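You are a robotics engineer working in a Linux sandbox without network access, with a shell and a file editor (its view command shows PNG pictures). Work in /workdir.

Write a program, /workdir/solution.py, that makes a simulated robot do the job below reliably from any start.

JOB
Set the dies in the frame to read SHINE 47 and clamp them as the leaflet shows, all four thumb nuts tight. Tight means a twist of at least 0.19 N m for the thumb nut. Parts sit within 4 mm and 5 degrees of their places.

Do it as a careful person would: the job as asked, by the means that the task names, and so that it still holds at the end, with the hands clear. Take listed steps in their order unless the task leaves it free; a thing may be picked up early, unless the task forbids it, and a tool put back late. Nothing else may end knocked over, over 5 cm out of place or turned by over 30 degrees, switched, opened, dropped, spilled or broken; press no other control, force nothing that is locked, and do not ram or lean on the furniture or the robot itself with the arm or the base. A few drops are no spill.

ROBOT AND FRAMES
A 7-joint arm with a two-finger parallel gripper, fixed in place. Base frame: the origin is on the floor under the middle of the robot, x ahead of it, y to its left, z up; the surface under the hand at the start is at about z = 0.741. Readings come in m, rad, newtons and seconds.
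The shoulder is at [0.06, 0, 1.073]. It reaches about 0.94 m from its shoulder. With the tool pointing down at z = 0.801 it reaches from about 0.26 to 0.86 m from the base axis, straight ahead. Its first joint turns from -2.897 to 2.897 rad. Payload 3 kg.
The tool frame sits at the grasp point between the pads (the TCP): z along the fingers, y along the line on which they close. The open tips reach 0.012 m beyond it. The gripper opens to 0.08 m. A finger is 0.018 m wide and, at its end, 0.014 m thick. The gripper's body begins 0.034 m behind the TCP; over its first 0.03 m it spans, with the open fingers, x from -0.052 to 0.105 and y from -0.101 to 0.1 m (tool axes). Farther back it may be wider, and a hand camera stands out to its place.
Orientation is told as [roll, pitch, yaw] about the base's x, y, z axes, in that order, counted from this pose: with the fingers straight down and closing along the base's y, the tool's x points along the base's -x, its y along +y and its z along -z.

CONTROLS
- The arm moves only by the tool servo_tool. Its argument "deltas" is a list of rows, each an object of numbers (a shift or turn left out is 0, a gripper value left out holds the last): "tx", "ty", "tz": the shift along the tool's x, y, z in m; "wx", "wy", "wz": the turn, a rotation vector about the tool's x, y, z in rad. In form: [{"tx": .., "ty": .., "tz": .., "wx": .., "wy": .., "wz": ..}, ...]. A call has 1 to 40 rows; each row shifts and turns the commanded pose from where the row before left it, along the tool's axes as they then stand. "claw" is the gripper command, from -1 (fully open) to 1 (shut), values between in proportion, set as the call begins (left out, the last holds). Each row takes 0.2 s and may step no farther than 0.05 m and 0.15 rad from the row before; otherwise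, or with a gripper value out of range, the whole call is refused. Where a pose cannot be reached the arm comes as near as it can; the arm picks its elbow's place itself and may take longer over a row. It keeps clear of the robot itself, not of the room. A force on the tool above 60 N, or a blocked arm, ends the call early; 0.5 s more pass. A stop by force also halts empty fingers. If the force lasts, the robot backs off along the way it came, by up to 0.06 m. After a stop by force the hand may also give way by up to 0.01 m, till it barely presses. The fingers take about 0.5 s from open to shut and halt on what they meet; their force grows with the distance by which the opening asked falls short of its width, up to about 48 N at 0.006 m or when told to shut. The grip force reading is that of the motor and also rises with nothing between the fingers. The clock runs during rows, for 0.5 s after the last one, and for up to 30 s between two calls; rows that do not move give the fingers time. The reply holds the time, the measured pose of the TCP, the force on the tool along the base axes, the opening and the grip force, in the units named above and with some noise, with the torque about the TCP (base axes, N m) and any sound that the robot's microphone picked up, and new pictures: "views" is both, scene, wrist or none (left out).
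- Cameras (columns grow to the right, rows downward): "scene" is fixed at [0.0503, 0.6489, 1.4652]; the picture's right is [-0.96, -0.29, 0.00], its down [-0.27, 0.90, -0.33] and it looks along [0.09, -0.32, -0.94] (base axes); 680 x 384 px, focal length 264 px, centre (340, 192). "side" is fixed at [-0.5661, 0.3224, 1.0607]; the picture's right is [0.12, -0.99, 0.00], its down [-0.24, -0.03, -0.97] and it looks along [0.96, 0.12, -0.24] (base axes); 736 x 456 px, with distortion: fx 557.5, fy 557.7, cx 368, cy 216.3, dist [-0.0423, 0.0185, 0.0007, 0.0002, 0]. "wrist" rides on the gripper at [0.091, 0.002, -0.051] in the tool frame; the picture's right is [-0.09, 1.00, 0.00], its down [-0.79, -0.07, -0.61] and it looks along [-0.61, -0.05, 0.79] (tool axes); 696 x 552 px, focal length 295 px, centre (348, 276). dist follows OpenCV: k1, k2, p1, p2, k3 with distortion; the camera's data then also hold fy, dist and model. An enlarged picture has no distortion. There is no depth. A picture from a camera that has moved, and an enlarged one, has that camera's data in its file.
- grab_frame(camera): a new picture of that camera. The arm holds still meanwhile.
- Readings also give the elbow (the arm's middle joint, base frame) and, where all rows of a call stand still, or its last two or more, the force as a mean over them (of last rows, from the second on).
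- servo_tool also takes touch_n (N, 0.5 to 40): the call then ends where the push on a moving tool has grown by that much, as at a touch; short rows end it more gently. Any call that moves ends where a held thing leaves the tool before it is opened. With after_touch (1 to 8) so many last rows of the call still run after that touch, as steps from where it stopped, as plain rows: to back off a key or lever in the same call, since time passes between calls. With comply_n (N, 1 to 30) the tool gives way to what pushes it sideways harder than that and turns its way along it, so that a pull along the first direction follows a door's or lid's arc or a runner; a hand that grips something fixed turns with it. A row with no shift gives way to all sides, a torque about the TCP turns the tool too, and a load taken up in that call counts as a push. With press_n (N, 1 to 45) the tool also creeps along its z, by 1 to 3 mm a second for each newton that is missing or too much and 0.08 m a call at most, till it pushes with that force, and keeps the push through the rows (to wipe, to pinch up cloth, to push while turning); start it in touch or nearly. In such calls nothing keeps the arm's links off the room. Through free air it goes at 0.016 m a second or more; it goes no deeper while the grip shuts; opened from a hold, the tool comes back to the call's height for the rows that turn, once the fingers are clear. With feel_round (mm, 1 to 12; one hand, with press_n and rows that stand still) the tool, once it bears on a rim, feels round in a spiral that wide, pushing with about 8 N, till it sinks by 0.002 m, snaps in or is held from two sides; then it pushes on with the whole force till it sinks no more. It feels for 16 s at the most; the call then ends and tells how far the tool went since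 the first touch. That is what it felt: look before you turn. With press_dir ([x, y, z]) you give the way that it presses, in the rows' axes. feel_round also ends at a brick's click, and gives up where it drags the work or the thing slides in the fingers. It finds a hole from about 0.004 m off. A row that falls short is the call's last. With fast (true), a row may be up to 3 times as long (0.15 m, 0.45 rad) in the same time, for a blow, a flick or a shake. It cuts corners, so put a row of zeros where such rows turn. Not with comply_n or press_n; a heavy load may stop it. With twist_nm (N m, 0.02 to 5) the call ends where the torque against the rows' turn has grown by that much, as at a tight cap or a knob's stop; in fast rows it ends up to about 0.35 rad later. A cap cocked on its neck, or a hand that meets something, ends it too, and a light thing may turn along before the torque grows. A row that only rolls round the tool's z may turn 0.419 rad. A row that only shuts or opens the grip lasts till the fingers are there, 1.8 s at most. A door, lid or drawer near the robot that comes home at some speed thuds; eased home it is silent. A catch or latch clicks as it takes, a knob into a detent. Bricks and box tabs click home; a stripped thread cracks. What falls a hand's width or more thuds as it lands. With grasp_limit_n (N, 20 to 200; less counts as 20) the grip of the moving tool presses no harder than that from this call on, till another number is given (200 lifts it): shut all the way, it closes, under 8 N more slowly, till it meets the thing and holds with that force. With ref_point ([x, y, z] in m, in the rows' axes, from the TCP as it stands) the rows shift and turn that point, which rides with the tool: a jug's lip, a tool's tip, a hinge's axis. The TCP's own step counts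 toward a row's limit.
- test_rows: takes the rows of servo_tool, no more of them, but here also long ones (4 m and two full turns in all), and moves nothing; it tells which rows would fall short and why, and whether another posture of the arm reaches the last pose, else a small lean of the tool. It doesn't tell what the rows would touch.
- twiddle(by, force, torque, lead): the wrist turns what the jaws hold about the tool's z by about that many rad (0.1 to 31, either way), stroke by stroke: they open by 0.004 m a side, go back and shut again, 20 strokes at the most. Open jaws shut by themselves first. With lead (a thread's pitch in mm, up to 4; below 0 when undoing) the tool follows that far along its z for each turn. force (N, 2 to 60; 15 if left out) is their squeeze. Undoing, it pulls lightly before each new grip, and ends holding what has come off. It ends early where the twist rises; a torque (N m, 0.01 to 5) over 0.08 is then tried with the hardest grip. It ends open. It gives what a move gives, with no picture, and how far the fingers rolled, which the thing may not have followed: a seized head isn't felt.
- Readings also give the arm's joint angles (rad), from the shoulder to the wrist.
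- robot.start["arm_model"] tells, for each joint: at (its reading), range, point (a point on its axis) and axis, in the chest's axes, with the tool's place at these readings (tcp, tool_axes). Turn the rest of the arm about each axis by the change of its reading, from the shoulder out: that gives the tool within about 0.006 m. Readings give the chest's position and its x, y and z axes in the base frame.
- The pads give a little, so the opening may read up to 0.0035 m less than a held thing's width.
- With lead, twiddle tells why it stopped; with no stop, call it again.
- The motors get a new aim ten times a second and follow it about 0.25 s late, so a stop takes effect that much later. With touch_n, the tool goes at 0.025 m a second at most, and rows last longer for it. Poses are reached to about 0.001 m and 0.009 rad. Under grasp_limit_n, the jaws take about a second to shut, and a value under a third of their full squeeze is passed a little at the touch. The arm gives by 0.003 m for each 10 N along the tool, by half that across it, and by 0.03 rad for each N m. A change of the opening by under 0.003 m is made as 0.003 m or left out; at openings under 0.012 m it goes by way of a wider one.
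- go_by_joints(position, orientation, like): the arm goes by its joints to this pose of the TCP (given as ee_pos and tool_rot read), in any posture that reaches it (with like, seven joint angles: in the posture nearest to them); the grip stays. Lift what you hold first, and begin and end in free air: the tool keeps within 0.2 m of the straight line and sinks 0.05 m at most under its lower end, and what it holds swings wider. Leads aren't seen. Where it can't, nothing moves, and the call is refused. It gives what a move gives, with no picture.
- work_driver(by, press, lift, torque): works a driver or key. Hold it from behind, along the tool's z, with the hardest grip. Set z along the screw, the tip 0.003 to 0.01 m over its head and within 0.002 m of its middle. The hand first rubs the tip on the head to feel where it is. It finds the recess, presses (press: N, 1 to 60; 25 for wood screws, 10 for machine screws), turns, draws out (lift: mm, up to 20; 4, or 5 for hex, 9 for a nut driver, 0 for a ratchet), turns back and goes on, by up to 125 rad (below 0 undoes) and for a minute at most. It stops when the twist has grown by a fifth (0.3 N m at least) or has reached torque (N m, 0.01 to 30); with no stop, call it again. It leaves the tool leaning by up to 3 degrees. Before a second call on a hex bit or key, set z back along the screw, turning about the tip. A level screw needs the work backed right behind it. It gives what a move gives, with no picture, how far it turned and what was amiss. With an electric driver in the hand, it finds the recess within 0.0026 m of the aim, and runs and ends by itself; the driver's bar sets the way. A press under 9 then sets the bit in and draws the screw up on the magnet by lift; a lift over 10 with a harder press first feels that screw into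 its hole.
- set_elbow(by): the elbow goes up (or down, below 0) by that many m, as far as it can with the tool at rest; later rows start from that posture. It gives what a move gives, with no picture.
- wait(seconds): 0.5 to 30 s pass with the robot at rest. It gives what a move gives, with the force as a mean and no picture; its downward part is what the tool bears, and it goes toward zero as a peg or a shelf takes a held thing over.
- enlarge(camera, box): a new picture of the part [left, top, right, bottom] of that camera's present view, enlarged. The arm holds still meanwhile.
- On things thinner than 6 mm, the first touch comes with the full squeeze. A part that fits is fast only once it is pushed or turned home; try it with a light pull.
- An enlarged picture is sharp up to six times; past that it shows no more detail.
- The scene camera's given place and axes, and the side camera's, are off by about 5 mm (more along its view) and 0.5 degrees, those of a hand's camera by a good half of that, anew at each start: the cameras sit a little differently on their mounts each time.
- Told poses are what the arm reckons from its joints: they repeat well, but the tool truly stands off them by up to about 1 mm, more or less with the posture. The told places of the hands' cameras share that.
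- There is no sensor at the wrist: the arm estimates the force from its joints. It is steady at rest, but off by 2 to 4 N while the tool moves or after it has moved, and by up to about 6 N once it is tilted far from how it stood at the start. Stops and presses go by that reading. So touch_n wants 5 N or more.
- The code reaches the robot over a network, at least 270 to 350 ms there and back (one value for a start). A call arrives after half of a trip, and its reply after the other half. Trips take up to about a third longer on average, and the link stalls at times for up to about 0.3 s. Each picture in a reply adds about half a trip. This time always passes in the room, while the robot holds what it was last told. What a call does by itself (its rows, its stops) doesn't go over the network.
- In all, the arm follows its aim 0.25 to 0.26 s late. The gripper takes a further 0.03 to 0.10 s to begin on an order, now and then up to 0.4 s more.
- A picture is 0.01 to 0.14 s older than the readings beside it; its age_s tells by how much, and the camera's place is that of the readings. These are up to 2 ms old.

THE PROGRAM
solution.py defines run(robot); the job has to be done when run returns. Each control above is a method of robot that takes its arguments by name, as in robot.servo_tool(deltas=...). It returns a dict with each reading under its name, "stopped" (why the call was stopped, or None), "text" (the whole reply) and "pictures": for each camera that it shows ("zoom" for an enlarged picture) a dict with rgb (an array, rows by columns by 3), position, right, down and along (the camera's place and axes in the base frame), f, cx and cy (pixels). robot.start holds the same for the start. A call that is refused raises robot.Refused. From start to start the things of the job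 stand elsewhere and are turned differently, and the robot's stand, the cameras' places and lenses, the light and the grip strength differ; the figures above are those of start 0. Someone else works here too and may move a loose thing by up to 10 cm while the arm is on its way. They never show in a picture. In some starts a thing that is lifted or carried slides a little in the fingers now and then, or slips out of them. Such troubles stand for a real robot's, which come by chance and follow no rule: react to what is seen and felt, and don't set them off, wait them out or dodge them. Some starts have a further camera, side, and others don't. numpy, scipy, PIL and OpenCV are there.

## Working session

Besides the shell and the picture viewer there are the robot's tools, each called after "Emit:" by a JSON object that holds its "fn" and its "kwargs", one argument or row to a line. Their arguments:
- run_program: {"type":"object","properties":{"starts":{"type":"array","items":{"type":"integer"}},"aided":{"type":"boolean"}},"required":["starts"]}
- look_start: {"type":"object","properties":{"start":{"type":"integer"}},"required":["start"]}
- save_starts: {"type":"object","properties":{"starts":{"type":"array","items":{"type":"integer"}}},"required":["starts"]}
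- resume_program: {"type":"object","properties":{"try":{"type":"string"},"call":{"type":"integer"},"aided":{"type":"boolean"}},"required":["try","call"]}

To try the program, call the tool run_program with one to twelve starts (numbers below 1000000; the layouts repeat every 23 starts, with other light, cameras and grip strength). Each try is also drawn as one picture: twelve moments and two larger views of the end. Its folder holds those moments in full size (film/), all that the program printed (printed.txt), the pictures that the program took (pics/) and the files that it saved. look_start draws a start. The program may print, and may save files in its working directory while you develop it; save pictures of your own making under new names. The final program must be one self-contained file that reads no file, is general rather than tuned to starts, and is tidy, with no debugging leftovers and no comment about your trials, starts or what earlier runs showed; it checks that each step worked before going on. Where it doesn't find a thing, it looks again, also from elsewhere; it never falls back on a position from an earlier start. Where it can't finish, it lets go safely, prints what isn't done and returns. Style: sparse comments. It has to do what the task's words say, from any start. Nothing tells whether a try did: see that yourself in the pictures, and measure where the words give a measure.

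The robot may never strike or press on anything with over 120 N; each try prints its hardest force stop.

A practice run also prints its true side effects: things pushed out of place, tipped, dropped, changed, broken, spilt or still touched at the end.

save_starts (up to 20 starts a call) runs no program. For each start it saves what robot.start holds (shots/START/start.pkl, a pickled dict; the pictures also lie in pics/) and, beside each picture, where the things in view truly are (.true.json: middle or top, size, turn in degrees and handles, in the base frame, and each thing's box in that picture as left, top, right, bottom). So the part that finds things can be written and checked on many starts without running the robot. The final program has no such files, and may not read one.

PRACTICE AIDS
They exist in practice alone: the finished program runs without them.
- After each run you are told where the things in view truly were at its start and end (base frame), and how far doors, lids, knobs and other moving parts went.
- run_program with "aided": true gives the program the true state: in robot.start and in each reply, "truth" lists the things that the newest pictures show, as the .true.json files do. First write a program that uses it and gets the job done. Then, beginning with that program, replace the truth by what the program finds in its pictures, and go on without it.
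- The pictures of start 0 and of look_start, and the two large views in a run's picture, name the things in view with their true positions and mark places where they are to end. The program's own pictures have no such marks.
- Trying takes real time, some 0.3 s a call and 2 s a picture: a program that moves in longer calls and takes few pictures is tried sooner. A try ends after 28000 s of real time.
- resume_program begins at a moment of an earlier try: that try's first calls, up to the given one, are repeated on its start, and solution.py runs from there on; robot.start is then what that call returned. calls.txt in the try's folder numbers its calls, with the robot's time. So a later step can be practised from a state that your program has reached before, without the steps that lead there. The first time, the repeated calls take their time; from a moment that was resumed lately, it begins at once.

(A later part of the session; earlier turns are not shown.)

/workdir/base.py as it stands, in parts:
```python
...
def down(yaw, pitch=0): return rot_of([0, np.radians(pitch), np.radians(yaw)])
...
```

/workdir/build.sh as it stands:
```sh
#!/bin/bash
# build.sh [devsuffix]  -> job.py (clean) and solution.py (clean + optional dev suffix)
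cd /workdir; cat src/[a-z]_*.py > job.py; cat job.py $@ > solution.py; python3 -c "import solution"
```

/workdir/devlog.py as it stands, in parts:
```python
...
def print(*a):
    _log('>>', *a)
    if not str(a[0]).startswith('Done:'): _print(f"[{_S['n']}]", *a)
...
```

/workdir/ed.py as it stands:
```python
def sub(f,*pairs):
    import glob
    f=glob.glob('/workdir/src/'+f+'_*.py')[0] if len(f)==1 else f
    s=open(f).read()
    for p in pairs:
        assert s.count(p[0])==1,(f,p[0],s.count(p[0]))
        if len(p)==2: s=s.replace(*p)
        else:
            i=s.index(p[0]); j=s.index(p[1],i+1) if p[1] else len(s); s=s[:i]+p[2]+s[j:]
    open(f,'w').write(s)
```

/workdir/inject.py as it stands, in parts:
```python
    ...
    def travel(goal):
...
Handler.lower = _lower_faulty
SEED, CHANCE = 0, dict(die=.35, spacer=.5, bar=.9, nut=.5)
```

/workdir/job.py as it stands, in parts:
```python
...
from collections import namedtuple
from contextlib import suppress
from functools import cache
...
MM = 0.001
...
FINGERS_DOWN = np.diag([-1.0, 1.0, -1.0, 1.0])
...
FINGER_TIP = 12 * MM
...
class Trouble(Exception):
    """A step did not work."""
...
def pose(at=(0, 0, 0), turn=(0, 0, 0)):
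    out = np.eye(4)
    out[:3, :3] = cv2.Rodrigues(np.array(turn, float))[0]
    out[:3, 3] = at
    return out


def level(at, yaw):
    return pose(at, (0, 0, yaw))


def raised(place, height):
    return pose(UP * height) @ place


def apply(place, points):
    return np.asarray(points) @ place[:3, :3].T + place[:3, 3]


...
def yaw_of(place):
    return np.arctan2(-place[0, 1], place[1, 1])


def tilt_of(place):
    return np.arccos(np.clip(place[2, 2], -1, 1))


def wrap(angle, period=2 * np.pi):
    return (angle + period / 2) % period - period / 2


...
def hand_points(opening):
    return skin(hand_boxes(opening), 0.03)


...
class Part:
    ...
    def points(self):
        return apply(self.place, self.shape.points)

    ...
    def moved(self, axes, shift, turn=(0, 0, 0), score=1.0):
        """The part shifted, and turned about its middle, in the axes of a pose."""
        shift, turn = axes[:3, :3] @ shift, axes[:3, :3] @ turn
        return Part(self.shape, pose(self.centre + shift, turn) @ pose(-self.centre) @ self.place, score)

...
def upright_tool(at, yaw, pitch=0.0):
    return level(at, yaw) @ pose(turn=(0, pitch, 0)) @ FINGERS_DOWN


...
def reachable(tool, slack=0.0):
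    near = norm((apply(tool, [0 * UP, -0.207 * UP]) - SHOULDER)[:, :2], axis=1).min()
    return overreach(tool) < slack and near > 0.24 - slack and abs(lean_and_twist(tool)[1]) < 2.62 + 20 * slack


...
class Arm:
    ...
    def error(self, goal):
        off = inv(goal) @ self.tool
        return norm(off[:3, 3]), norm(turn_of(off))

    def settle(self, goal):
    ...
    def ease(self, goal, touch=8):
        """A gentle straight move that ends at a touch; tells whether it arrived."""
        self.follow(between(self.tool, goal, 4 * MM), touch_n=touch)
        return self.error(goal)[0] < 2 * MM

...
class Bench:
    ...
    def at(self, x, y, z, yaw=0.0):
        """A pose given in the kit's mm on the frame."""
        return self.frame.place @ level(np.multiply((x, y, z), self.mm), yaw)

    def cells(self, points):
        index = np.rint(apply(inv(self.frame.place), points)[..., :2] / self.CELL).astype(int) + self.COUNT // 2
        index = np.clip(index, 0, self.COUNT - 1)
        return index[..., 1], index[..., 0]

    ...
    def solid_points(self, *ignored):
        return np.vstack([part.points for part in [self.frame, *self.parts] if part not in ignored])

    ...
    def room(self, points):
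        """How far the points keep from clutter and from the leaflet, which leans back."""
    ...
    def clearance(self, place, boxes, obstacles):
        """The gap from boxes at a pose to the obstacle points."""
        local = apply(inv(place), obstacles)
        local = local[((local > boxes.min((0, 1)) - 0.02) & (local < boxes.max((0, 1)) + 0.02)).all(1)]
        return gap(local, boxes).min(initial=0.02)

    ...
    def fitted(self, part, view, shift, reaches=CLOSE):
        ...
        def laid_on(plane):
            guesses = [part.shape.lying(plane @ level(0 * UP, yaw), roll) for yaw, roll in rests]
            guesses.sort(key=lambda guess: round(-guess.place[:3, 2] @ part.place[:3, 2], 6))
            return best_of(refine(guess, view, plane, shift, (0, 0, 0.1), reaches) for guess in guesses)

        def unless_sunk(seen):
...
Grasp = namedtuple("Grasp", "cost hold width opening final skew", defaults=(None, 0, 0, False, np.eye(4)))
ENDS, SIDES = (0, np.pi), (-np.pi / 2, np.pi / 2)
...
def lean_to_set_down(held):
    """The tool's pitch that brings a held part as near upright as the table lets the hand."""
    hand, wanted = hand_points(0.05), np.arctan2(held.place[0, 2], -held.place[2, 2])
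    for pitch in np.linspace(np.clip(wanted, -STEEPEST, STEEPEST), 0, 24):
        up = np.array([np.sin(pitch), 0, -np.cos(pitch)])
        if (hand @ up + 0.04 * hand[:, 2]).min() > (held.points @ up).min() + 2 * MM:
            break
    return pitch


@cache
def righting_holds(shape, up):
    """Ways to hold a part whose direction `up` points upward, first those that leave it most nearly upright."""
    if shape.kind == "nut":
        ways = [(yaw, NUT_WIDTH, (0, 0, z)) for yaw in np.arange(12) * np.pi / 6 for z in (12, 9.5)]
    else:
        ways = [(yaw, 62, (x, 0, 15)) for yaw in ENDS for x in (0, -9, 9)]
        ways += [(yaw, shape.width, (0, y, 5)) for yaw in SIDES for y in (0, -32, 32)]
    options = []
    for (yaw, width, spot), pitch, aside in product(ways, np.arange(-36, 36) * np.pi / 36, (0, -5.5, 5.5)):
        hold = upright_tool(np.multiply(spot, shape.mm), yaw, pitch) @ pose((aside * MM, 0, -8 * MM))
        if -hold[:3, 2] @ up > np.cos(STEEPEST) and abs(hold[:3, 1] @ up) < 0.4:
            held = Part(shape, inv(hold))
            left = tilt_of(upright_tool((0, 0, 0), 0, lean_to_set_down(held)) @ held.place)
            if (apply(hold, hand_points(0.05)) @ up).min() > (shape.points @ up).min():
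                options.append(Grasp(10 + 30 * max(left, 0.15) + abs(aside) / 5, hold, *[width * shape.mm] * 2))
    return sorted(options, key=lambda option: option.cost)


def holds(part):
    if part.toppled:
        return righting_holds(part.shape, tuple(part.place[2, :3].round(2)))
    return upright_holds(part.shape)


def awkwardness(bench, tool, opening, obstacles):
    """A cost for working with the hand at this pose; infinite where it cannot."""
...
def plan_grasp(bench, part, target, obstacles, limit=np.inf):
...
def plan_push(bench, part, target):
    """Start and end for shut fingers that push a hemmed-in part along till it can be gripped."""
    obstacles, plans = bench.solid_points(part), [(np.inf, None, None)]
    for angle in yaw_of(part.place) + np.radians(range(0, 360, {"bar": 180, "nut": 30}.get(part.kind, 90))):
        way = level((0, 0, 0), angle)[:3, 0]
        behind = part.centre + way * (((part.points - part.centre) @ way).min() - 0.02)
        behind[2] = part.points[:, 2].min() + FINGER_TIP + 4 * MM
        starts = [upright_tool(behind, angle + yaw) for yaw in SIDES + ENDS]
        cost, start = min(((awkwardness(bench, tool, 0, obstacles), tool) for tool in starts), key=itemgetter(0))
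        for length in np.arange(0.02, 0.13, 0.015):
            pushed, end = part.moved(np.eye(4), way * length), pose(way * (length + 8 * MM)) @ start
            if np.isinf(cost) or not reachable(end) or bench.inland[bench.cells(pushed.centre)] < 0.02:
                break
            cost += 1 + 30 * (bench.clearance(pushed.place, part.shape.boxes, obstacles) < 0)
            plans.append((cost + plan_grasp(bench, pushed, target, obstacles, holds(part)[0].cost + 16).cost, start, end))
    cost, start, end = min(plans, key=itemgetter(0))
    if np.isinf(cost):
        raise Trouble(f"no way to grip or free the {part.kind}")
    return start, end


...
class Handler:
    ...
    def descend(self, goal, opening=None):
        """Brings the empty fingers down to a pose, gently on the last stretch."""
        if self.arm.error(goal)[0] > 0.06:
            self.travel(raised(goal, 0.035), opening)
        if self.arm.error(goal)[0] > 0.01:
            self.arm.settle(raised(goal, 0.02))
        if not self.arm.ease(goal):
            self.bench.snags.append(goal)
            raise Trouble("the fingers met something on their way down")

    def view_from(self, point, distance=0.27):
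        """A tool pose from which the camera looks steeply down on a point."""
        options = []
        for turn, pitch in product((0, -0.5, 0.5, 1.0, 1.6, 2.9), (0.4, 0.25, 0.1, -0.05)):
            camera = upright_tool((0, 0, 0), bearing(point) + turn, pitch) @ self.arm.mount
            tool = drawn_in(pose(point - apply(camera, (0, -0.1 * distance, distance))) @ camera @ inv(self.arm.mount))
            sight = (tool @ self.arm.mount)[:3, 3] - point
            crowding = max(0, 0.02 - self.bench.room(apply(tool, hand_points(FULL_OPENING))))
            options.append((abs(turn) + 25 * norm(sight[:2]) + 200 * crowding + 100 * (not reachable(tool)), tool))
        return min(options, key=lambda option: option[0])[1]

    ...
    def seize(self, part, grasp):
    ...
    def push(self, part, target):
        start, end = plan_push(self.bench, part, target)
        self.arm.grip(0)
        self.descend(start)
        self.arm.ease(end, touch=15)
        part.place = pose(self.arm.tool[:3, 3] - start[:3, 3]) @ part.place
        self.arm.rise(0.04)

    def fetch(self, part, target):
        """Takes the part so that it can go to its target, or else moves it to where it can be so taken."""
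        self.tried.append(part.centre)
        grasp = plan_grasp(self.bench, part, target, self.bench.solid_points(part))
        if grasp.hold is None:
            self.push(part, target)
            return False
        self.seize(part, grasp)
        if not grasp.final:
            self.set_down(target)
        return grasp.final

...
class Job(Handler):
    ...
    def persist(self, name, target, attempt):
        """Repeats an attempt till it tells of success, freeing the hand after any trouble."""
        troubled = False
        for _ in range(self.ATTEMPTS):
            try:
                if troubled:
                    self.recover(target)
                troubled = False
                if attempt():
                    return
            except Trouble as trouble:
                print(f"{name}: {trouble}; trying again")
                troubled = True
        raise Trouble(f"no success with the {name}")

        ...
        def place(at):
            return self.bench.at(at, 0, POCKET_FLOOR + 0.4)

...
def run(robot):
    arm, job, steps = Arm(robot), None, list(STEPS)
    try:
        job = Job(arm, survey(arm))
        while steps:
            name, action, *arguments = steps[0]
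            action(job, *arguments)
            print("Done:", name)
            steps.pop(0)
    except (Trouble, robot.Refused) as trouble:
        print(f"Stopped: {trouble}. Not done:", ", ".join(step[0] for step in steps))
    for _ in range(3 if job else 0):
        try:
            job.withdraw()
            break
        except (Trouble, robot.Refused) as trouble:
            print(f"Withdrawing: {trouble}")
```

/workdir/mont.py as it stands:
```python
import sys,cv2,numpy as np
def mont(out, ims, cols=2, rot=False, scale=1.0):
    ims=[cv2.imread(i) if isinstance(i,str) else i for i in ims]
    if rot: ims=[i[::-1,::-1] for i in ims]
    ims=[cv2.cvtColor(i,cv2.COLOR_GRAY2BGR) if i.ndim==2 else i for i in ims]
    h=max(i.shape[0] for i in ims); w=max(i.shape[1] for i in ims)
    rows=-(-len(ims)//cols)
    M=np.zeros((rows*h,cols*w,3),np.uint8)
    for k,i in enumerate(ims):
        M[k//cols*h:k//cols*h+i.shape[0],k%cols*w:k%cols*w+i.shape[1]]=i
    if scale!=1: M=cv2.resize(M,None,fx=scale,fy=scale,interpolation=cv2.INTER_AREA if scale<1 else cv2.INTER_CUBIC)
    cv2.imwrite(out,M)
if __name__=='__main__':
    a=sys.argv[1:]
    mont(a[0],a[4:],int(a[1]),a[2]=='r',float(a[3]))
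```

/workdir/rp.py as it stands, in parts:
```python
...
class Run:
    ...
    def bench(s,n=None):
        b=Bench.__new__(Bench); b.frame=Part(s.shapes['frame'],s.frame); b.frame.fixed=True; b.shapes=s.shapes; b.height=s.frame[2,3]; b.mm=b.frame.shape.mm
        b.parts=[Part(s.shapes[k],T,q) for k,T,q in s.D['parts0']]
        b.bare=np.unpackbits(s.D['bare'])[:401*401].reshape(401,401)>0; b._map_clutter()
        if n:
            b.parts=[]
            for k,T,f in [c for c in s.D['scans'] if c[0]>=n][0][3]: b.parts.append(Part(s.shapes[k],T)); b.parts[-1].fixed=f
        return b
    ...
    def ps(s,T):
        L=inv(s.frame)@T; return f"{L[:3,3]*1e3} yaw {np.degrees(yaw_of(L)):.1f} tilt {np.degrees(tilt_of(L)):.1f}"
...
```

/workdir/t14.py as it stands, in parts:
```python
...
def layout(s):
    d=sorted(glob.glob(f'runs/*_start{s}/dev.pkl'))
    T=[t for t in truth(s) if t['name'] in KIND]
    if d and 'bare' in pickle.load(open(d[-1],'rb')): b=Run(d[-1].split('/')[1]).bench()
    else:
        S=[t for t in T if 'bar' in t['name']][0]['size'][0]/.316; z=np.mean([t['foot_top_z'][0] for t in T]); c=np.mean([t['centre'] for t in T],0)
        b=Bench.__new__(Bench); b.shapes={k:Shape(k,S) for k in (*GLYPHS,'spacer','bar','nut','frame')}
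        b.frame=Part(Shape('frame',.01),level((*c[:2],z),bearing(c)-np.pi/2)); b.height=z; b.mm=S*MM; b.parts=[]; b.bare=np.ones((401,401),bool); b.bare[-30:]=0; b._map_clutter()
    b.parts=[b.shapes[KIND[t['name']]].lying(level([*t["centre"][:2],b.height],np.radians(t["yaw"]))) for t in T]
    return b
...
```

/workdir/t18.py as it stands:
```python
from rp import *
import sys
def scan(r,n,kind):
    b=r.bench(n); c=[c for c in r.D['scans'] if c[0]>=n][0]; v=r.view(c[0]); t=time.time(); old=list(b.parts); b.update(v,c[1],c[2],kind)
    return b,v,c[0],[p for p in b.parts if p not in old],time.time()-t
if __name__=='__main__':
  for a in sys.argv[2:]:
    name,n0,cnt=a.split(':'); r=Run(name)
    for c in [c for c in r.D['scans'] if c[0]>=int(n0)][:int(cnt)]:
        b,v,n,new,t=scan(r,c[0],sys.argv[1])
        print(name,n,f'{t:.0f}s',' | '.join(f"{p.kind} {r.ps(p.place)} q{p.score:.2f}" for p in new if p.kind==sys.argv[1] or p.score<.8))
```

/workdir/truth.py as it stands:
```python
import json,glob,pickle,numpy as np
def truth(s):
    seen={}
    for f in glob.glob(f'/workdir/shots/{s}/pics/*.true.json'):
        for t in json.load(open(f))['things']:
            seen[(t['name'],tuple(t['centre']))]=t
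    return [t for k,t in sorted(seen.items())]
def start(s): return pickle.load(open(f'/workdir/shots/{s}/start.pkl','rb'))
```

View /workdir/v/a.png

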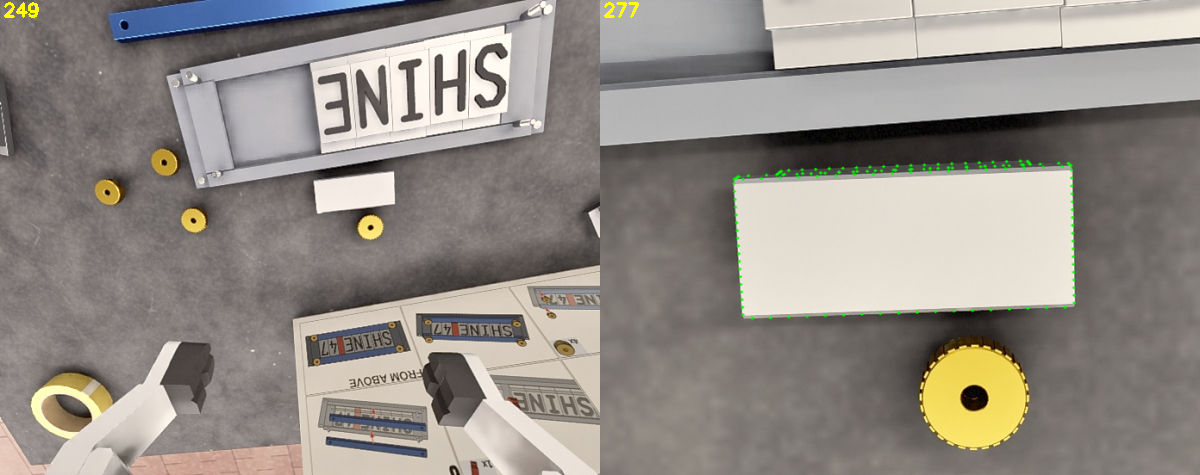

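```bash
cd /workdir && cat > e.py <<'E'
from ed import sub
sub('e',
('''    """The tool's pitch that brings a held part as near upright as the table lets the hand."""''',
'''    """The tool's pitch that brings a held part as near upright as the table lets the hand.
    A die that would be left standing on end stays face down."""'''),
('''            break
    return pitch
''','''            break
    on_end = held.kind != "nut" and abs(held.place[1, 0]) > 0.7 and abs(wanted - pitch) > 1.2
    return wrap(wanted - np.pi) if on_end else pitch
'''),
('''                options.append(Grasp(10 + 30 * max(left, 0.15) + abs(aside) / 5, hold, *[width * shape.mm] * 2))
''','''                cost = 12 + 30 * max(left, 0.15) + abs(aside) / 5 + 2 * hold[:3, 2] @ up
                options.append(Grasp(cost, hold, width * shape.mm, width * shape.mm))
'''),
('''    obstacles, plans = bench.solid_points(part), [(np.inf, None, None)]''','''

# ----''' if False else '''    return start, end
''',
'''    obstacles, easiest, best, least = bench.solid_points(part), holds(part)[0].cost, None, np.inf
    for angle in yaw_of(part.place) + np.radians(range(0, 360, {"bar": 180, "nut": 30}.get(part.kind, 90))):
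        way = level((0, 0, 0), angle)[:3, 0]
        behind = part.centre + way * (((part.points - part.centre) @ way).min() - 0.02)
        behind[2] = part.points[:, 2].min() + FINGER_TIP + 4 * MM
        starts = [upright_tool(behind, angle + yaw) for yaw in SIDES + ENDS]
        effort, start = min(((awkwardness(bench, tool, 0, obstacles), tool) for tool in starts), key=itemgetter(0))
        for length in np.arange(0.02, 0.26, 0.015):
            pushed, end = part.moved(np.eye(4), way * length), pose(way * (length + 8 * MM)) @ start
            if effort >= least or not reachable(end) or bench.inland[bench.cells(pushed.centre)] < 0.02:
                break
            effort += 1 + 30 * (bench.clearance(pushed.place, part.shape.boxes, obstacles) < 0)
            effort += 30 * (bench.room(apply(end, hand_points(0))) < 0)
            cost = effort + plan_grasp(bench, pushed, target, obstacles, easiest + 16).cost - easiest
            if cost < least:
                best, least = (start, end), cost
    if best is None:
        raise Trouble(f"no way to grip or free the {part.kind}")
'''),
('''    return start, end
''','''    return best
'''))
sub('g',
('''        if self.arm.error(goal)[0] > 0.06:
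''','''    def view_from''','''        if self.arm.error(goal)[0] > 0.06:
            self.travel(raised(goal, 0.035), opening)
        if self.arm.error(goal)[0] > 0.01:
            self.arm.settle(raised(goal, 0.02))
        if not self.arm.ease(goal):
            raise Trouble("the fingers met something on their way down")

    @contextmanager
    def trying(self, tool):
        """Marks a pose of the hand as one to avoid if trouble comes of it."""
        try:
            yield
        except Trouble:
            self.bench.snags.append(tool)
            raise

'''),
('''        self.descend(start)
''','''        with self.trying(start):
            self.descend(start)
'''),
('''        self.seize(part, grasp)
''','''        with self.trying(part.place @ grasp.skew @ grasp.hold):
            self.seize(part, grasp)
'''),
('''            except Trouble as trouble:
                print(f"{name}''','''            except (Trouble, self.arm.robot.Refused) as trouble:
                print(f"{name}'''),
('''    except (Trouble, robot.Refused) as trouble:
        print(f"Stopped''','''    except Exception as trouble:
        print(f"Stopped'''),
('''        return min(options, key=lambda option: option[0])[1]''','''        return min(options, key=itemgetter(0))[1]'''))
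sub('a',('from contextlib import suppress','from contextlib import contextmanager, suppress'))
E
python3 e.py && ./build.sh devlog.py inject.py; cat > t22.py <<'E'
from t18 import *
r=Run('031_start14')
b=r.bench(276); p=b.parts[-1]; t=time.time()
try:
  s,e=plan_push(b,p,b.at(70,0,8)); print(r.ps(s@FINGERS_DOWN),r.ps(e@FINGERS_DOWN))
except Trouble as e: print(e)
print(time.time()-t)
for g in holds(p)[::12]: print(round(g.cost,1), (g.hold@FINGERS_DOWN)[:3,3]*1e3, np.degrees(tilt_of(g.hold@FINGERS_DOWN)).round(), round(g.width*1e3), np.degrees(lean_to_set_down(Part(p.shape,inv(g.hold)))).round())
E
timeout 500 python3 t22.py | head -50
```

```text
Traceback (most recent call last):
  File "/workdir/t22.py", line 5, in <module>
    s,e=plan_push(b,p,b.at(70,0,8)); print(r.ps(s@FINGERS_DOWN),r.ps(e@FINGERS_DOWN))
        ~~~~~~~~~^^^^^^^^^^^^^^^^^^
  File "/workdir/job.py", line 1051, in plan_push
    effort, start = min(((awkwardness(bench, tool, 0, obstacles), tool) for tool in starts), key=itemgetter(0))
                    ~~~^^^^^^^^^^^^^^^^^^^^^^^^^^^^^^^^^^^^^^^^^^^^^^^^^^^^^^^^^^^^^^^^^^^^^^^^^^^^^^^^^^^^^^^^
  File "/workdir/job.py", line 1051, in <genexpr>
    effort, start = min(((awkwardness(bench, tool, 0, obstacles), tool) for tool in starts), key=itemgetter(0))
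                          ~~~~~~~~~~~^^^^^^^^^^^^^^^^^^^^^^^^^^^
  File "/workdir/job.py", line 986, in awkwardness
    snags = sum(norm((snag - tool)[:3, 3]) < 5 * MM and norm(turn_of(inv(snag) @ tool)) < 0.1 for snag in bench.snags)
                                                                                                          ^^^^^^^^^^^
AttributeError: 'Bench' object has no attribute 'snags'
```

```bash
cd /workdir && sed -i 's/b=Bench.__new__(Bench);/b=Bench.__new__(Bench); b.snags=[];/' rp.py t14.py && timeout 500 python3 t22.py | head -50
```

```text
[73.1 83.7 16.1] yaw 88.0 tilt 0.0 [-89.8  89.4  16.1] yaw 88.0 tilt 0.0
3.3199918270111084
46.2 [-0.  39.3  0.5] 125.0 35 -58.0
64.1 [-2.6  0.   6. ] 130.0 63 -30.0
67.5 [10.6  0.   7.5] 170.0 63 60.0
70.1 [9.9 0.  7.4] 175.0 63 60.0
72.6 [-6.2  0.   7.9] 175.0 63 58.0
75.2 [-7.6  0.   5.8] 155.0 63 -33.0
79.2 [2.4 0.  6. ] 160.0 63 -30.0
83.3 [-1.4  0.   7.5] 170.0 63 -30.0
87.0 [-6.2  0.   7.9] 175.0 63 -30.0
88.4 [-3.  -0.   7.9] 175.0 63 -27.0
91.0 [10.8  0.   5.8] 155.0 63 -3.0
96.1 [12.5  0.   6.2] 165.0 63 -3.0
98.8 [8.5 0.  7.4] 175.0 63 5.0
104.2 [-0.  32.8 -2.9] 180.0 35 0.0
104.3 [ -0.  -33.5  -2.9] 175.0 35 5.0
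104.3 [ -0.  -34.1  -2.8] 170.0 35 10.0
104.3 [ -0.  -34.8  -2.6] 165.0 35 15.0
104.4 [ -0.  -35.5  -2.4] 160.0 35 20.0
104.4 [ -0.  -36.1  -2.1] 155.0 35 25.0
104.5 [ -0.  -36.8  -1.8] 150.0 35 30.0
104.7 [-0.  37.9 -1. ] 140.0 35 40.0
105.0 [-0.  38.9 -0. ] 130.0 35 50.0
105.3 [-0.  38.3 -2.9] 180.0 35 0.0
105.4 [ -0.  -26.6  -2.4] 175.0 35 5.0
105.4 [ -0.  -38.9  -2.4] 175.0 35 5.0
105.4 [ -0.  -26.   -1.8] 170.0 35 10.0
105.4 [ -0.  -39.6  -1.8] 170.0 35 10.0
105.4 [ -0.  -25.4  -1.2] 165.0 35 15.0
105.4 [ -0.  -40.1  -1.2] 165.0 35 15.0
105.5 [ -0.  -24.9  -0.5] 160.0 35 20.0
105.5 [ -0.  -40.7  -0.5] 160.0 35 20.0
105.5 [ -0.  -24.4   0.2] 155.0 35 25.0
105.5 [ -0.  -41.1   0.2] 155.0 35 25.0
105.6 [ -0.  -24.    0.9] 150.0 35 30.0
105.6 [ -0.  -41.5   0.9] 150.0 35 30.0
105.7 [ -0.  -32.7  -4.6] 145.0 35 35.0
105.7 [-0.  32.7 -4.6] 145.0 35 35.0
105.8 [-0.  23.4  2.5] 140.0 35 40.0
105.9 [-0.  23.2  3.4] 135.0 35 45.0
106.1 [-0.  23.1  4.2] 130.0 35 50.0
```

```bash
cd /workdir && sed -i 's/^SEED, CHANCE = 0/SEED, CHANCE = 1/' inject.py && ./build.sh devlog.py inject.py
```

```text
(no output)
```

Emit:
{"fn": "run_program", "kwargs": {
  "starts": [14,21,1,3,7,9,11,19],
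  "aided": true
}}

```text
start 14: the program ran to its end; ended at 867 s after 447 calls; force stops 0; side effects: none; picture: runs/032_start14/film.png
truly, at the start (base frame, m): letter s die middle [0.594, 0.048, 0.751], turned 34.0 degrees; letter h die middle [0.821, 0.119, 0.751], turned 31.0 degrees; letter i die middle [0.856, 0.329, 0.751], turned 144.0 degrees; letter n die middle [0.347, 0.704, 0.751], turned 164.0 degrees; letter e die middle [0.664, 0.164, 0.751], turned -147.0 degrees; die spacer middle [0.277, 0.422, 0.751], turned 49.0 degrees; figure four die middle [0.407, 0.582, 0.751], turned -62.0 degrees; figure seven die middle [0.437, 0.679, 0.751], turned -110.0 degrees; clamp bar middle [0.456, 0.241, 0.745], turned -47.0 degrees; clamp bar middle [0.503, 0.267, 0.745], turned -50.0 degrees; thumb nut middle [0.689, 0.243, 0.749], turned 147.0 degrees; thumb nut middle [0.727, 0.299, 0.749], turned -114.0 degrees; thumb nut middle [0.754, 0.205, 0.749], turned 59.0 degrees; thumb nut middle [0.619, 0.464, 0.749], turned -12.0 degrees; figure one die middle [0.755, 0.06, 0.751], turned -65.0 degrees
truly, at the end (base frame, m): letter s die middle [0.448, 0.459, 0.759], turned 134.0 degrees; letter h die middle [0.472, 0.433, 0.759], turned 134.0 degrees; letter i die middle [0.496, 0.408, 0.759], turned 134.0 degrees; letter n die middle [0.521, 0.383, 0.759], turned 134.0 degrees; letter e die middle [0.545, 0.358, 0.759], turned -46.0 degrees; die spacer middle [0.565, 0.337, 0.759], turned 134.0 degrees; figure four die middle [0.586, 0.316, 0.759], turned -46.0 degrees; figure seven die middle [0.61, 0.291, 0.759], turned -46.0 degrees; clamp bar middle [0.561, 0.405, 0.772], turned -46.0 degrees; clamp bar middle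 [0.561, 0.406, 0.762], turned -46.0 degrees; thumb nut middle [0.689, 0.243, 0.749], turned 147.0 degrees; thumb nut middle [0.727, 0.299, 0.749], turned -114.0 degrees; thumb nut middle [0.754, 0.205, 0.749], turned 59.0 degrees; thumb nut middle [0.619, 0.464, 0.749], turned -12.0 degrees; leaflet middle [0.689, 0.667, 0.866], turned -42.0 degrees
[61] S: injected slip; trying again
[115] I: the I is not where it was expected; trying again
[143] I: injected slip; trying again
[286] bar: injected slip; trying again
[299] bar: the fingers met something on their way down; trying again
[309] bar: the fingers met something on their way down; trying again
[320] bar: the fingers met something on their way down; trying again
[330] bar: the fingers met something on their way down; trying again
[354] bar: the bar has slid too far in the fingers; trying again
[444] Stopped: no success with the bar. Not done: laying the back bar, laying the front bar, fitting the back left nut, fitting the back right nut, fitting the front right nut, fitting the front left nut, tightening the nuts

start 21: the program ran to its end; ended at 757 s after 348 calls; force stops 0; side effects: none; picture: runs/032_start21/film.png
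truly, at the start (base frame, m): letter s die middle [0.223, 0.782, 0.741], turned 105.0 degrees; letter h die middle [0.139, 0.67, 0.741], turned 106.0 degrees; letter i die middle [0.103, 0.539, 0.741], turned 63.0 degrees; letter n die middle [0.562, 0.243, 0.741], turned -136.0 degrees; letter e die middle [0.464, 0.205, 0.741], turned -22.0 degrees; die spacer middle [0.718, 0.442, 0.741], turned 141.0 degrees; figure four die middle [-0.013, 0.536, 0.741], turned 44.0 degrees; figure seven die middle [0.725, 0.27, 0.741], turned -67.0 degrees; clamp bar middle [0.227, 0.322, 0.735], turned 139.0 degrees; clamp bar middle [0.327, 0.361, 0.735], turned -48.0 degrees; thumb nut middle [0.495, 0.458, 0.739], turned -132.0 degrees; thumb nut middle [0.461, 0.53, 0.739], turned -41.0 degrees; thumb nut middle [0.307, 0.608, 0.739], turned 1.0 degrees; thumb nut middle [0.491, 0.138, 0.739], turned -130.0 degrees; figure one die middle [0.603, 0.127, 0.741], turned -23.0 degrees
truly, at the end (base frame, m): 
[54] S: injected slip; trying again
[169] 7: injected slip; trying again
[215] spacer: injected slip; trying again
[231] spacer: the spacer slipped out; trying again
[241] spacer: the hand fell short of its pose; trying again
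[252] spacer: the hand fell short of its pose; trying again
[263] spacer: the hand fell short of its pose; trying again
[274] spacer: the hand fell short of its pose; trying again
[285] spacer: the hand fell short of its pose; trying again
[296] spacer: the hand fell short of its pose; trying again
[307] spacer: the hand fell short of its pose; trying again
[318] spacer: the hand fell short of its pose; trying again
[329] spacer: the hand fell short of its pose; trying again
[345] Stopped: no success with the spacer. Not done: setting the spacer, checking the row, laying the back bar, laying the front bar, fitting the back left nut, fitting the back right nut, fitting the front right nut, fitting the front left nut, tightening the nuts

start 1: the program ran to its end; ended at 1939 s after 617 calls; force stops 0; side effects: none; picture: runs/032_start1/film.png
truly, at the start (base frame, m): letter s die middle [0.659, 0.596, 0.754], turned 62.0 degrees; letter h die middle [0.223, 0.516, 0.754], turned 162.0 degrees; letter i die middle [0.09, 0.706, 0.754], turned -79.0 degrees; letter n die middle [0.681, 0.488, 0.754], turned -8.0 degrees; letter e die middle [0.764, 0.53, 0.754], turned 98.0 degrees; die spacer middle [0.13, 0.451, 0.754], turned 36.0 degrees; figure four die middle [0.508, 0.347, 0.754], turned 98.0 degrees; figure seven die middle [0.107, 0.626, 0.754], turned -62.0 degrees; clamp bar middle [0.225, 0.338, 0.748], turned -170.0 degrees; clamp bar middle [0.454, 0.438, 0.748], turned -1.0 degrees; thumb nut middle [0.321, 0.613, 0.752], turned -67.0 degrees; thumb nut middle [0.183, 0.44, 0.752], turned 72.0 degrees; thumb nut middle [0.367, 0.589, 0.752], turned 164.0 degrees; thumb nut middle [0.515, 0.65, 0.752], turned -154.0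 degrees; letter f die middle [0.005, 0.471, 0.754], turned 57.0 degrees
truly, at the end (base frame, m): letter s die middle [0.312, 0.515, 0.761], turned -179.0 degrees; letter h die middle [0.344, 0.516, 0.761], turned -179.0 degrees; letter i die middle [0.375, 0.516, 0.761], turned 1.0 degrees; letter n die middle [0.407, 0.517, 0.761], turned 1.0 degrees; letter e die middle [0.439, 0.517, 0.761], turned 1.0 degrees; die spacer middle [0.465, 0.518, 0.761], turned 0.0 degrees; figure four die middle [0.492, 0.517, 0.761], turned 0.0 degrees; figure seven die middle [0.524, 0.518, 0.761], turned 1.0 degrees; clamp bar middle [0.417, 0.557, 0.763], turned -179.0 degrees; clamp bar middle [0.418, 0.476, 0.763], turned 1.0 degrees; thumb nut middle [0.282, 0.556, 0.776], turned -4.0 degrees; thumb nut middle [0.283, 0.475, 0.776], turned -83.0 degrees; thumb nut middle [0.554, 0.478, 0.776], turned 19.0 degrees; thumb nut middle [0.553, 0.558, 0.776], turned -91.0 degrees; leaflet middle [0.419, 0.849, 0.881], turned -3.0 degrees; figure one die middle [0.755, 0.412, 0.754], turned 23.0 degrees
[148] E: injected slip; trying again
[181] 4: injected slip; trying again
[261] bar: injected slip; trying again
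[309] bar: injected slip; trying again
[341] nut: the nut slipped out; trying again
[351] nut: the nut lies otherwise than it seemed; trying again
[389] nut: injected slip; trying again
[436] nut: the nut lies otherwise than it seemed; trying again
[471] nut: the nut lies otherwise than it seemed; trying again
[547] nut: injected slip; trying again

start 3: the program ran to its end; ended at 2242 s after 874 calls; force stops 0; side effects: none; picture: runs/032_start3/film.png
truly, at the start (base frame, m): letter s die middle [0.126, 0.528, 0.753], turned 160.0 degrees; letter h die middle [0.402, 0.611, 0.753], turned -39.0 degrees; letter i die middle [0.236, 0.586, 0.753], turned 134.0 degrees; letter n die middle [0.336, 0.749, 0.753], turned 97.0 degrees; letter e die middle [0.537, 0.182, 0.753], turned 130.0 degrees; die spacer middle [0.516, 0.039, 0.753], turned 122.0 degrees; figure four die middle [0.755, 0.183, 0.753], turned -73.0 degrees; figure seven die middle [0.642, 0.173, 0.753], turned -34.0 degrees; clamp bar middle [0.392, 0.179, 0.747], turned 117.0 degrees; clamp bar middle [0.319, 0.398, 0.747], turned -61.0 degrees; thumb nut middle [0.426, 0.523, 0.751], turned -34.0 degrees; thumb nut middle [0.632, 0.356, 0.751], turned -77.0 degrees; thumb nut middle [0.498, 0.519, 0.751], turned 15.0 degrees; thumb nut middle [0.469, 0.481, 0.751], turned -35.0 degrees; letter f die middle [0.124, 0.683, 0.753], turned -49.0 degrees
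truly, at the end (base frame, m): letter s die middle [0.376, 0.477, 0.761], turned 128.0 degrees; letter h die middle [0.396, 0.451, 0.761], turned -52.0 degrees; letter i die middle [0.417, 0.425, 0.761], turned 128.0 degrees; letter n die middle [0.437, 0.399, 0.761], turned 128.0 degrees; letter e die middle [0.458, 0.372, 0.761], turned -52.0 degrees; die spacer middle [0.475, 0.351, 0.761], turned 128.0 degrees; figure four die middle [0.493, 0.329, 0.761], turned -52.0 degrees; figure seven die middle [0.513, 0.303, 0.761], turned -52.0 degrees; clamp bar middle [0.435, 0.306, 0.752], turned 128.0 degrees; clamp bar middle [0.478, 0.416, 0.763], turned -52.0 degrees; thumb nut middle [0.426, 0.528, 0.751], turned -31.0 degrees; thumb nut middle [0.632, 0.356, 0.751], turned -77.0 degrees; thumb nut middle [0.503, 0.521, 0.751], turned 10.0 degrees; thumb nut middle [0.504, 0.493, 0.751], turned -37.0 degrees; leaflet middle [0.697, 0.614, 0.883], turned -51.0 degrees
[74] H: injected slip; trying again
[110] N: injected slip; trying again
[192] 7: injected slip; trying again
[251] spacer: injected slip; trying again
[287] bar: injected slip; trying again
[300] bar: the fingers met something on their way down; trying again
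[310] bar: the fingers met something on their way down; trying again
[319] bar: the fingers met something on their way down; trying again
[329] bar: the fingers met something on their way down; trying again
[402] bar: the bar is not to be found; trying again
[444] bar: the bar is not to be found; trying again
[486] bar: the bar is not to be found; trying again
[530] bar: the bar is not to be found; trying again
[572] bar: the bar is not to be found; trying again
[614] bar: the bar is not to be found; trying again
[658] bar: the bar is not to be found; trying again
[700] bar: the bar is not to be found; trying again
[742] bar: the bar is not to be found; trying again
[784] bar: the bar is not to be found; trying again
[827] bar: the bar is not to be found; trying again
[871] bar: the bar is not to be found; trying again
[871] Stopped: no success with the bar. Not done: laying the front bar, fitting the back left nut, fitting the back right nut, fitting the front right nut, fitting the front left nut, tightening the nuts

start 7: the program ran to its end; ended at 1933 s after 521 calls; force stops 0; side effects: none; picture: runs/032_start7/film.png
truly, at the start (base frame, m): letter s die middle [0.586, 0.495, 0.744], turned 169.0 degrees; letter h die middle [0.018, 0.657, 0.744], turned -48.0 degrees; letter i die middle [-0.057, 0.564, 0.744], turned 140.0 degrees; letter n die middle [0.67, 0.534, 0.744], turned -8.0 degrees; letter e die middle [0.541, 0.258, 0.744], turned 7.0 degrees; die spacer middle [0.575, 0.596, 0.744], turned 159.0 degrees; figure four die middle [0.138, 0.608, 0.744], turned -158.0 degrees; figure seven die middle [0.251, 0.601, 0.744], turned 86.0 degrees; clamp bar middle [0.262, 0.254, 0.739], turned -8.0 degrees; clamp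 bar middle [0.303, 0.336, 0.739], turned -11.0 degrees; thumb nut middle [0.444, 0.544, 0.742], turned -168.0 degrees; thumb nut middle [0.526, 0.548, 0.742], turned -13.0 degrees; thumb nut middle [0.337, 0.542, 0.742], turned -56.0 degrees; thumb nut middle [0.587, 0.362, 0.742], turned -41.0 degrees; letter f die middle [-0.014, 0.4, 0.744], turned -48.0 degrees
truly, at the end (base frame, m): letter s die middle [0.202, 0.458, 0.752], turned 174.0 degrees; letter h die middle [0.235, 0.454, 0.752], turned -6.0 degrees; letter i die middle [0.269, 0.45, 0.752], turned 174.0 degrees; letter n die middle [0.302, 0.447, 0.752], turned -6.0 degrees; letter e die middle [0.336, 0.443, 0.752], turned -6.0 degrees; die spacer middle [0.364, 0.44, 0.752], turned 174.0 degrees; figure four die middle [0.392, 0.437, 0.752], turned -6.0 degrees; figure seven die middle [0.426, 0.433, 0.752], turned -6.0 degrees; clamp bar middle [0.309, 0.403, 0.755], turned -6.0 degrees; clamp bar middle [0.318, 0.488, 0.755], turned -6.0 degrees; thumb nut middle [0.166, 0.418, 0.768], turned -65.0 degrees; thumb nut middle [0.453, 0.388, 0.768], turned 70.0 degrees; thumb nut middle [0.175, 0.503, 0.768], turned 48.0 degrees; thumb nut middle [0.462, 0.473, 0.768], turned 69.0 degrees; leaflet middle [0.32, 0.783, 0.869], turned -7.0 degrees; letter f die middle [-0.014, 0.4, 0.744], turned -48.0 degrees
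[159] 4: injected slip; trying again
[246] bar: injected slip; trying again
[282] bar: injected slip; trying again
[356] nut: injected slip; trying again
[368] nut: the fingers met something on their way down; trying again

start 9: the program ran to its end; ended at 2016 s after 618 calls; force stops 0; side effects: none; picture: runs/032_start9/film.png
truly, at the start (base frame, m): letter s die middle [0.456, 0.766, 0.745], turned -62.0 degrees; letter h die middle [0.573, 0.098, 0.745], turned 53.0 degrees; letter i die middle [0.635, 0.205, 0.745], turned -50.0 degrees; letter n die middle [0.793, 0.295, 0.745], turned 48.0 degrees; letter e die middle [0.492, 0.568, 0.745], turned 30.0 degrees; die spacer middle [0.513, 0.204, 0.745], turned -138.0 degrees; figure four die middle [0.627, 0.496, 0.745], turned -24.0 degrees; figure seven die middle [0.315, 0.577, 0.745], turned 147.0 degrees; clamp bar middle [0.353, 0.371, 0.739], turned -41.0 degrees; clamp bar middle [0.458, 0.359, 0.739], turned -44.0 degrees; thumb nut middle [0.662, 0.459, 0.743], turned 175.0 degrees; thumb nut middle [0.507, 0.64, 0.743], turned 146.0 degrees; thumb nut middle [0.694, 0.373, 0.743], turned 130.0 degrees; thumb nut middle [0.657, 0.308, 0.743], turned -48.0 degrees; letter f die middle [0.213, 0.596, 0.745], turned -43.0 degrees
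truly, at the end (base frame, m): letter s die middle [0.43, 0.503, 0.753], turned 133.0 degrees; letter h die middle [0.453, 0.478, 0.753], turned 133.0 degrees; letter i die middle [0.476, 0.453, 0.753], turned -47.0 degrees; letter n die middle [0.499, 0.428, 0.753], turned 133.0 degrees; letter e die middle [0.521, 0.404, 0.753], turned -47.0 degrees; die spacer middle [0.54, 0.383, 0.753], turned -47.0 degrees; figure four die middle [0.56, 0.363, 0.753], turned -47.0 degrees; figure seven die middle [0.583, 0.338, 0.753], turned -47.0 degrees; clamp bar middle [0.538, 0.449, 0.755], turned -47.0 degrees; clamp bar middle [0.475, 0.392, 0.755], turned -47.0 degrees; thumb nut middle [0.378, 0.497, 0.769], turned -120.0 degrees; thumb nut middle [0.635, 0.344, 0.769], turned -140.0 degrees; thumb nut middle [0.44, 0.554, 0.769], turned 178.0 degrees; thumb nut middle [0.572, 0.286, 0.769], turned -152.0 degrees; leaflet middle [0.735, 0.641, 0.859], turned -41.0 degrees; letter f die middle [0.213, 0.596, 0.745], turned -43.0 degrees
[68] S: injected slip; trying again
[240] spacer: injected slip; trying again
[290] bar: injected slip; trying again
[337] bar: injected slip; trying again
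[407] nut: injected slip; trying again
[461] nut: injected slip; trying again
[471] nut: the nut lies otherwise than it seemed; trying again

start 11: the program ran to its end; ended at 1654 s after 674 calls; force stops 0; side effects: none; picture: runs/032_start11/film.png
truly, at the start (base frame, m): letter s die middle [0.543, 0.357, 0.758], turned 109.0 degrees; letter h die middle [0.112, 0.659, 0.758], turned -44.0 degrees; letter i die middle [0.022, 0.602, 0.758], turned -3.0 degrees; letter n die middle [0.159, 0.736, 0.758], turned 37.0 degrees; letter e die middle [0.344, 0.219, 0.758], turned -57.0 degrees; die spacer middle [0.391, 0.151, 0.758], turned -42.0 degrees; figure four die middle [0.607, 0.137, 0.758], turned 94.0 degrees; figure seven die middle [0.245, 0.741, 0.758], turned 69.0 degrees; clamp bar middle [0.196, 0.357, 0.752], turned -49.0 degrees; clamp bar middle [0.214, 0.411, 0.752], turned -48.0 degrees; thumb nut middle [0.448, 0.602, 0.756], turned 60.0 degrees; thumb nut middle [0.501, 0.511, 0.756], turned 92.0 degrees; thumb nut middle [0.282, 0.625, 0.756], turned 117.0 degrees; thumb nut middle [0.427, 0.494, 0.756], turned 67.0 degrees; figure one die middle [0.495, 0.074, 0.758], turned -65.0 degrees
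truly, at the end (base frame, m): letter s die middle [0.231, 0.546, 0.766], turned 130.0 degrees; letter h die middle [0.253, 0.519, 0.766], turned -50.0 degrees; letter i die middle [0.276, 0.493, 0.766], turned 130.0 degrees; letter n die middle [0.298, 0.466, 0.766], turned -50.0 degrees; letter e die middle [0.32, 0.44, 0.766], turned -50.0 degrees; die spacer middle [0.339, 0.417, 0.766], turned 130.0 degrees; figure four die middle [0.357, 0.395, 0.766], turned -50.0 degrees; figure seven die middle [0.38, 0.368, 0.766], turned -50.0 degrees; clamp bar middle [0.272, 0.429, 0.769], turned -50.0 degrees; clamp bar middle [0.339, 0.486, 0.769], turned -50.0 degrees; thumb nut middle [0.448, 0.602, 0.756], turned 60.0 degrees; thumb nut middle [0.434, 0.371, 0.783], turned 28.0 degrees; thumb nut middle [0.244, 0.599, 0.783], turned -130.0 degrees; thumb nut middle [0.366, 0.255, 0.756], turned 35.0 degrees; figure one die middle [0.495, 0.074, 0.758], turned -65.0 degrees
[54] S: injected slip; trying again
[100] H: injected slip; trying again
[125] H: the H is not where it was expected; trying again
[158] I: injected slip; trying again
[219] N: injected slip; trying again
[267] 4: injected slip; trying again
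[329] spacer: injected slip; trying again
[365] bar: injected slip; trying again
[401] bar: injected slip; trying again
[437] nut: injected slip; trying again
[487] nut: the nut slipped out; trying again
[529] nut: injected slip; trying again
[555] nut: the hand fell short of its pose; trying again
[569] nut: the hand fell short of its pose; trying again
[584] nut: the hand fell short of its pose; trying again
[598] nut: the hand fell short of its pose; trying again
[607] nut: the hand fell short of its pose; trying again
[619] nut: the hand fell short of its pose; trying again
[628] nut: the hand fell short of its pose; trying again
[640] nut: the hand fell short of its pose; trying again
[649] nut: the hand fell short of its pose; trying again
[660] nut: the hand fell short of its pose; trying again
[660] Stopped: no success with the nut. Not done: fitting the front right nut, fitting the front left nut, tightening the nuts
[668] Withdrawing: the hand fell short of its pose
[671] Withdrawing: the hand fell short of its pose
[674] Withdrawing: the hand fell short of its pose

start 19: the program ran to its end; ended at 1812 s after 525 calls; force stops 0; side effects: none; picture: runs/032_start19/film.png
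truly, at the start (base frame, m): letter s die middle [0.618, 0.456, 0.76], turned -34.0 degrees; letter h die middle [0.301, 0.788, 0.76], turned -96.0 degrees; letter i die middle [0.599, 0.558, 0.76], turned -31.0 degrees; letter n die middle [0.201, 0.64, 0.76], turned 124.0 degrees; letter e die middle [0.712, 0.526, 0.76], turned 139.0 degrees; die spacer middle [0.135, 0.605, 0.76], turned -174.0 degrees; figure four die middle [0.203, 0.721, 0.76], turned -41.0 degrees; figure seven die middle [0.582, 0.267, 0.76], turned 152.0 degrees; clamp bar middle [0.373, 0.377, 0.755], turned 132.0 degrees; clamp bar middle [0.384, 0.453, 0.755], turned -40.0 degrees; thumb nut middle [0.448, 0.657, 0.758], turned -143.0 degrees; thumb nut middle [0.409, 0.764, 0.758], turned 174.0 degrees; thumb nut middle [0.698, 0.33, 0.758], turned -11.0 degrees; thumb nut middle [0.567, 0.654, 0.758], turned 96.0 degrees; figure one die middle [0.722, 0.242, 0.76], turned -62.0 degrees
truly, at the end (base frame, m): letter s die middle [0.345, 0.621, 0.769], turned -41.0 degrees; letter h die middle [0.371, 0.599, 0.769], turned -41.0 degrees; letter i die middle [0.397, 0.577, 0.769], turned -41.0 degrees; letter n die middle [0.423, 0.555, 0.769], turned 139.0 degrees; letter e die middle [0.45, 0.532, 0.769], turned -41.0 degrees; die spacer middle [0.472, 0.513, 0.769], turned 140.0 degrees; figure four die middle [0.493, 0.495, 0.769], turned -41.0 degrees; figure seven die middle [0.519, 0.472, 0.769], turned -41.0 degrees; clamp bar middle [0.461, 0.579, 0.771], turned 139.0 degrees; clamp bar middle [0.404, 0.514, 0.771], turned -40.0 degrees; thumb nut middle [0.571, 0.485, 0.785], turned -5.0 degrees; thumb nut middle [0.515, 0.419, 0.785], turned -104.0 degrees; thumb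 nut middle [0.349, 0.675, 0.785], turned 169.0 degrees; thumb nut middle [0.293, 0.609, 0.785], turned -81.0 degrees; leaflet middle [0.58, 0.833, 0.883], turned -44.0 degrees
[51] S: the S slipped out; trying again
[99] H: injected slip; trying again
[131] I: injected slip; trying again
[292] bar: injected slip; trying again
[327] bar: injected slip; trying again
[370] nut: the nut slipped out; trying again
```

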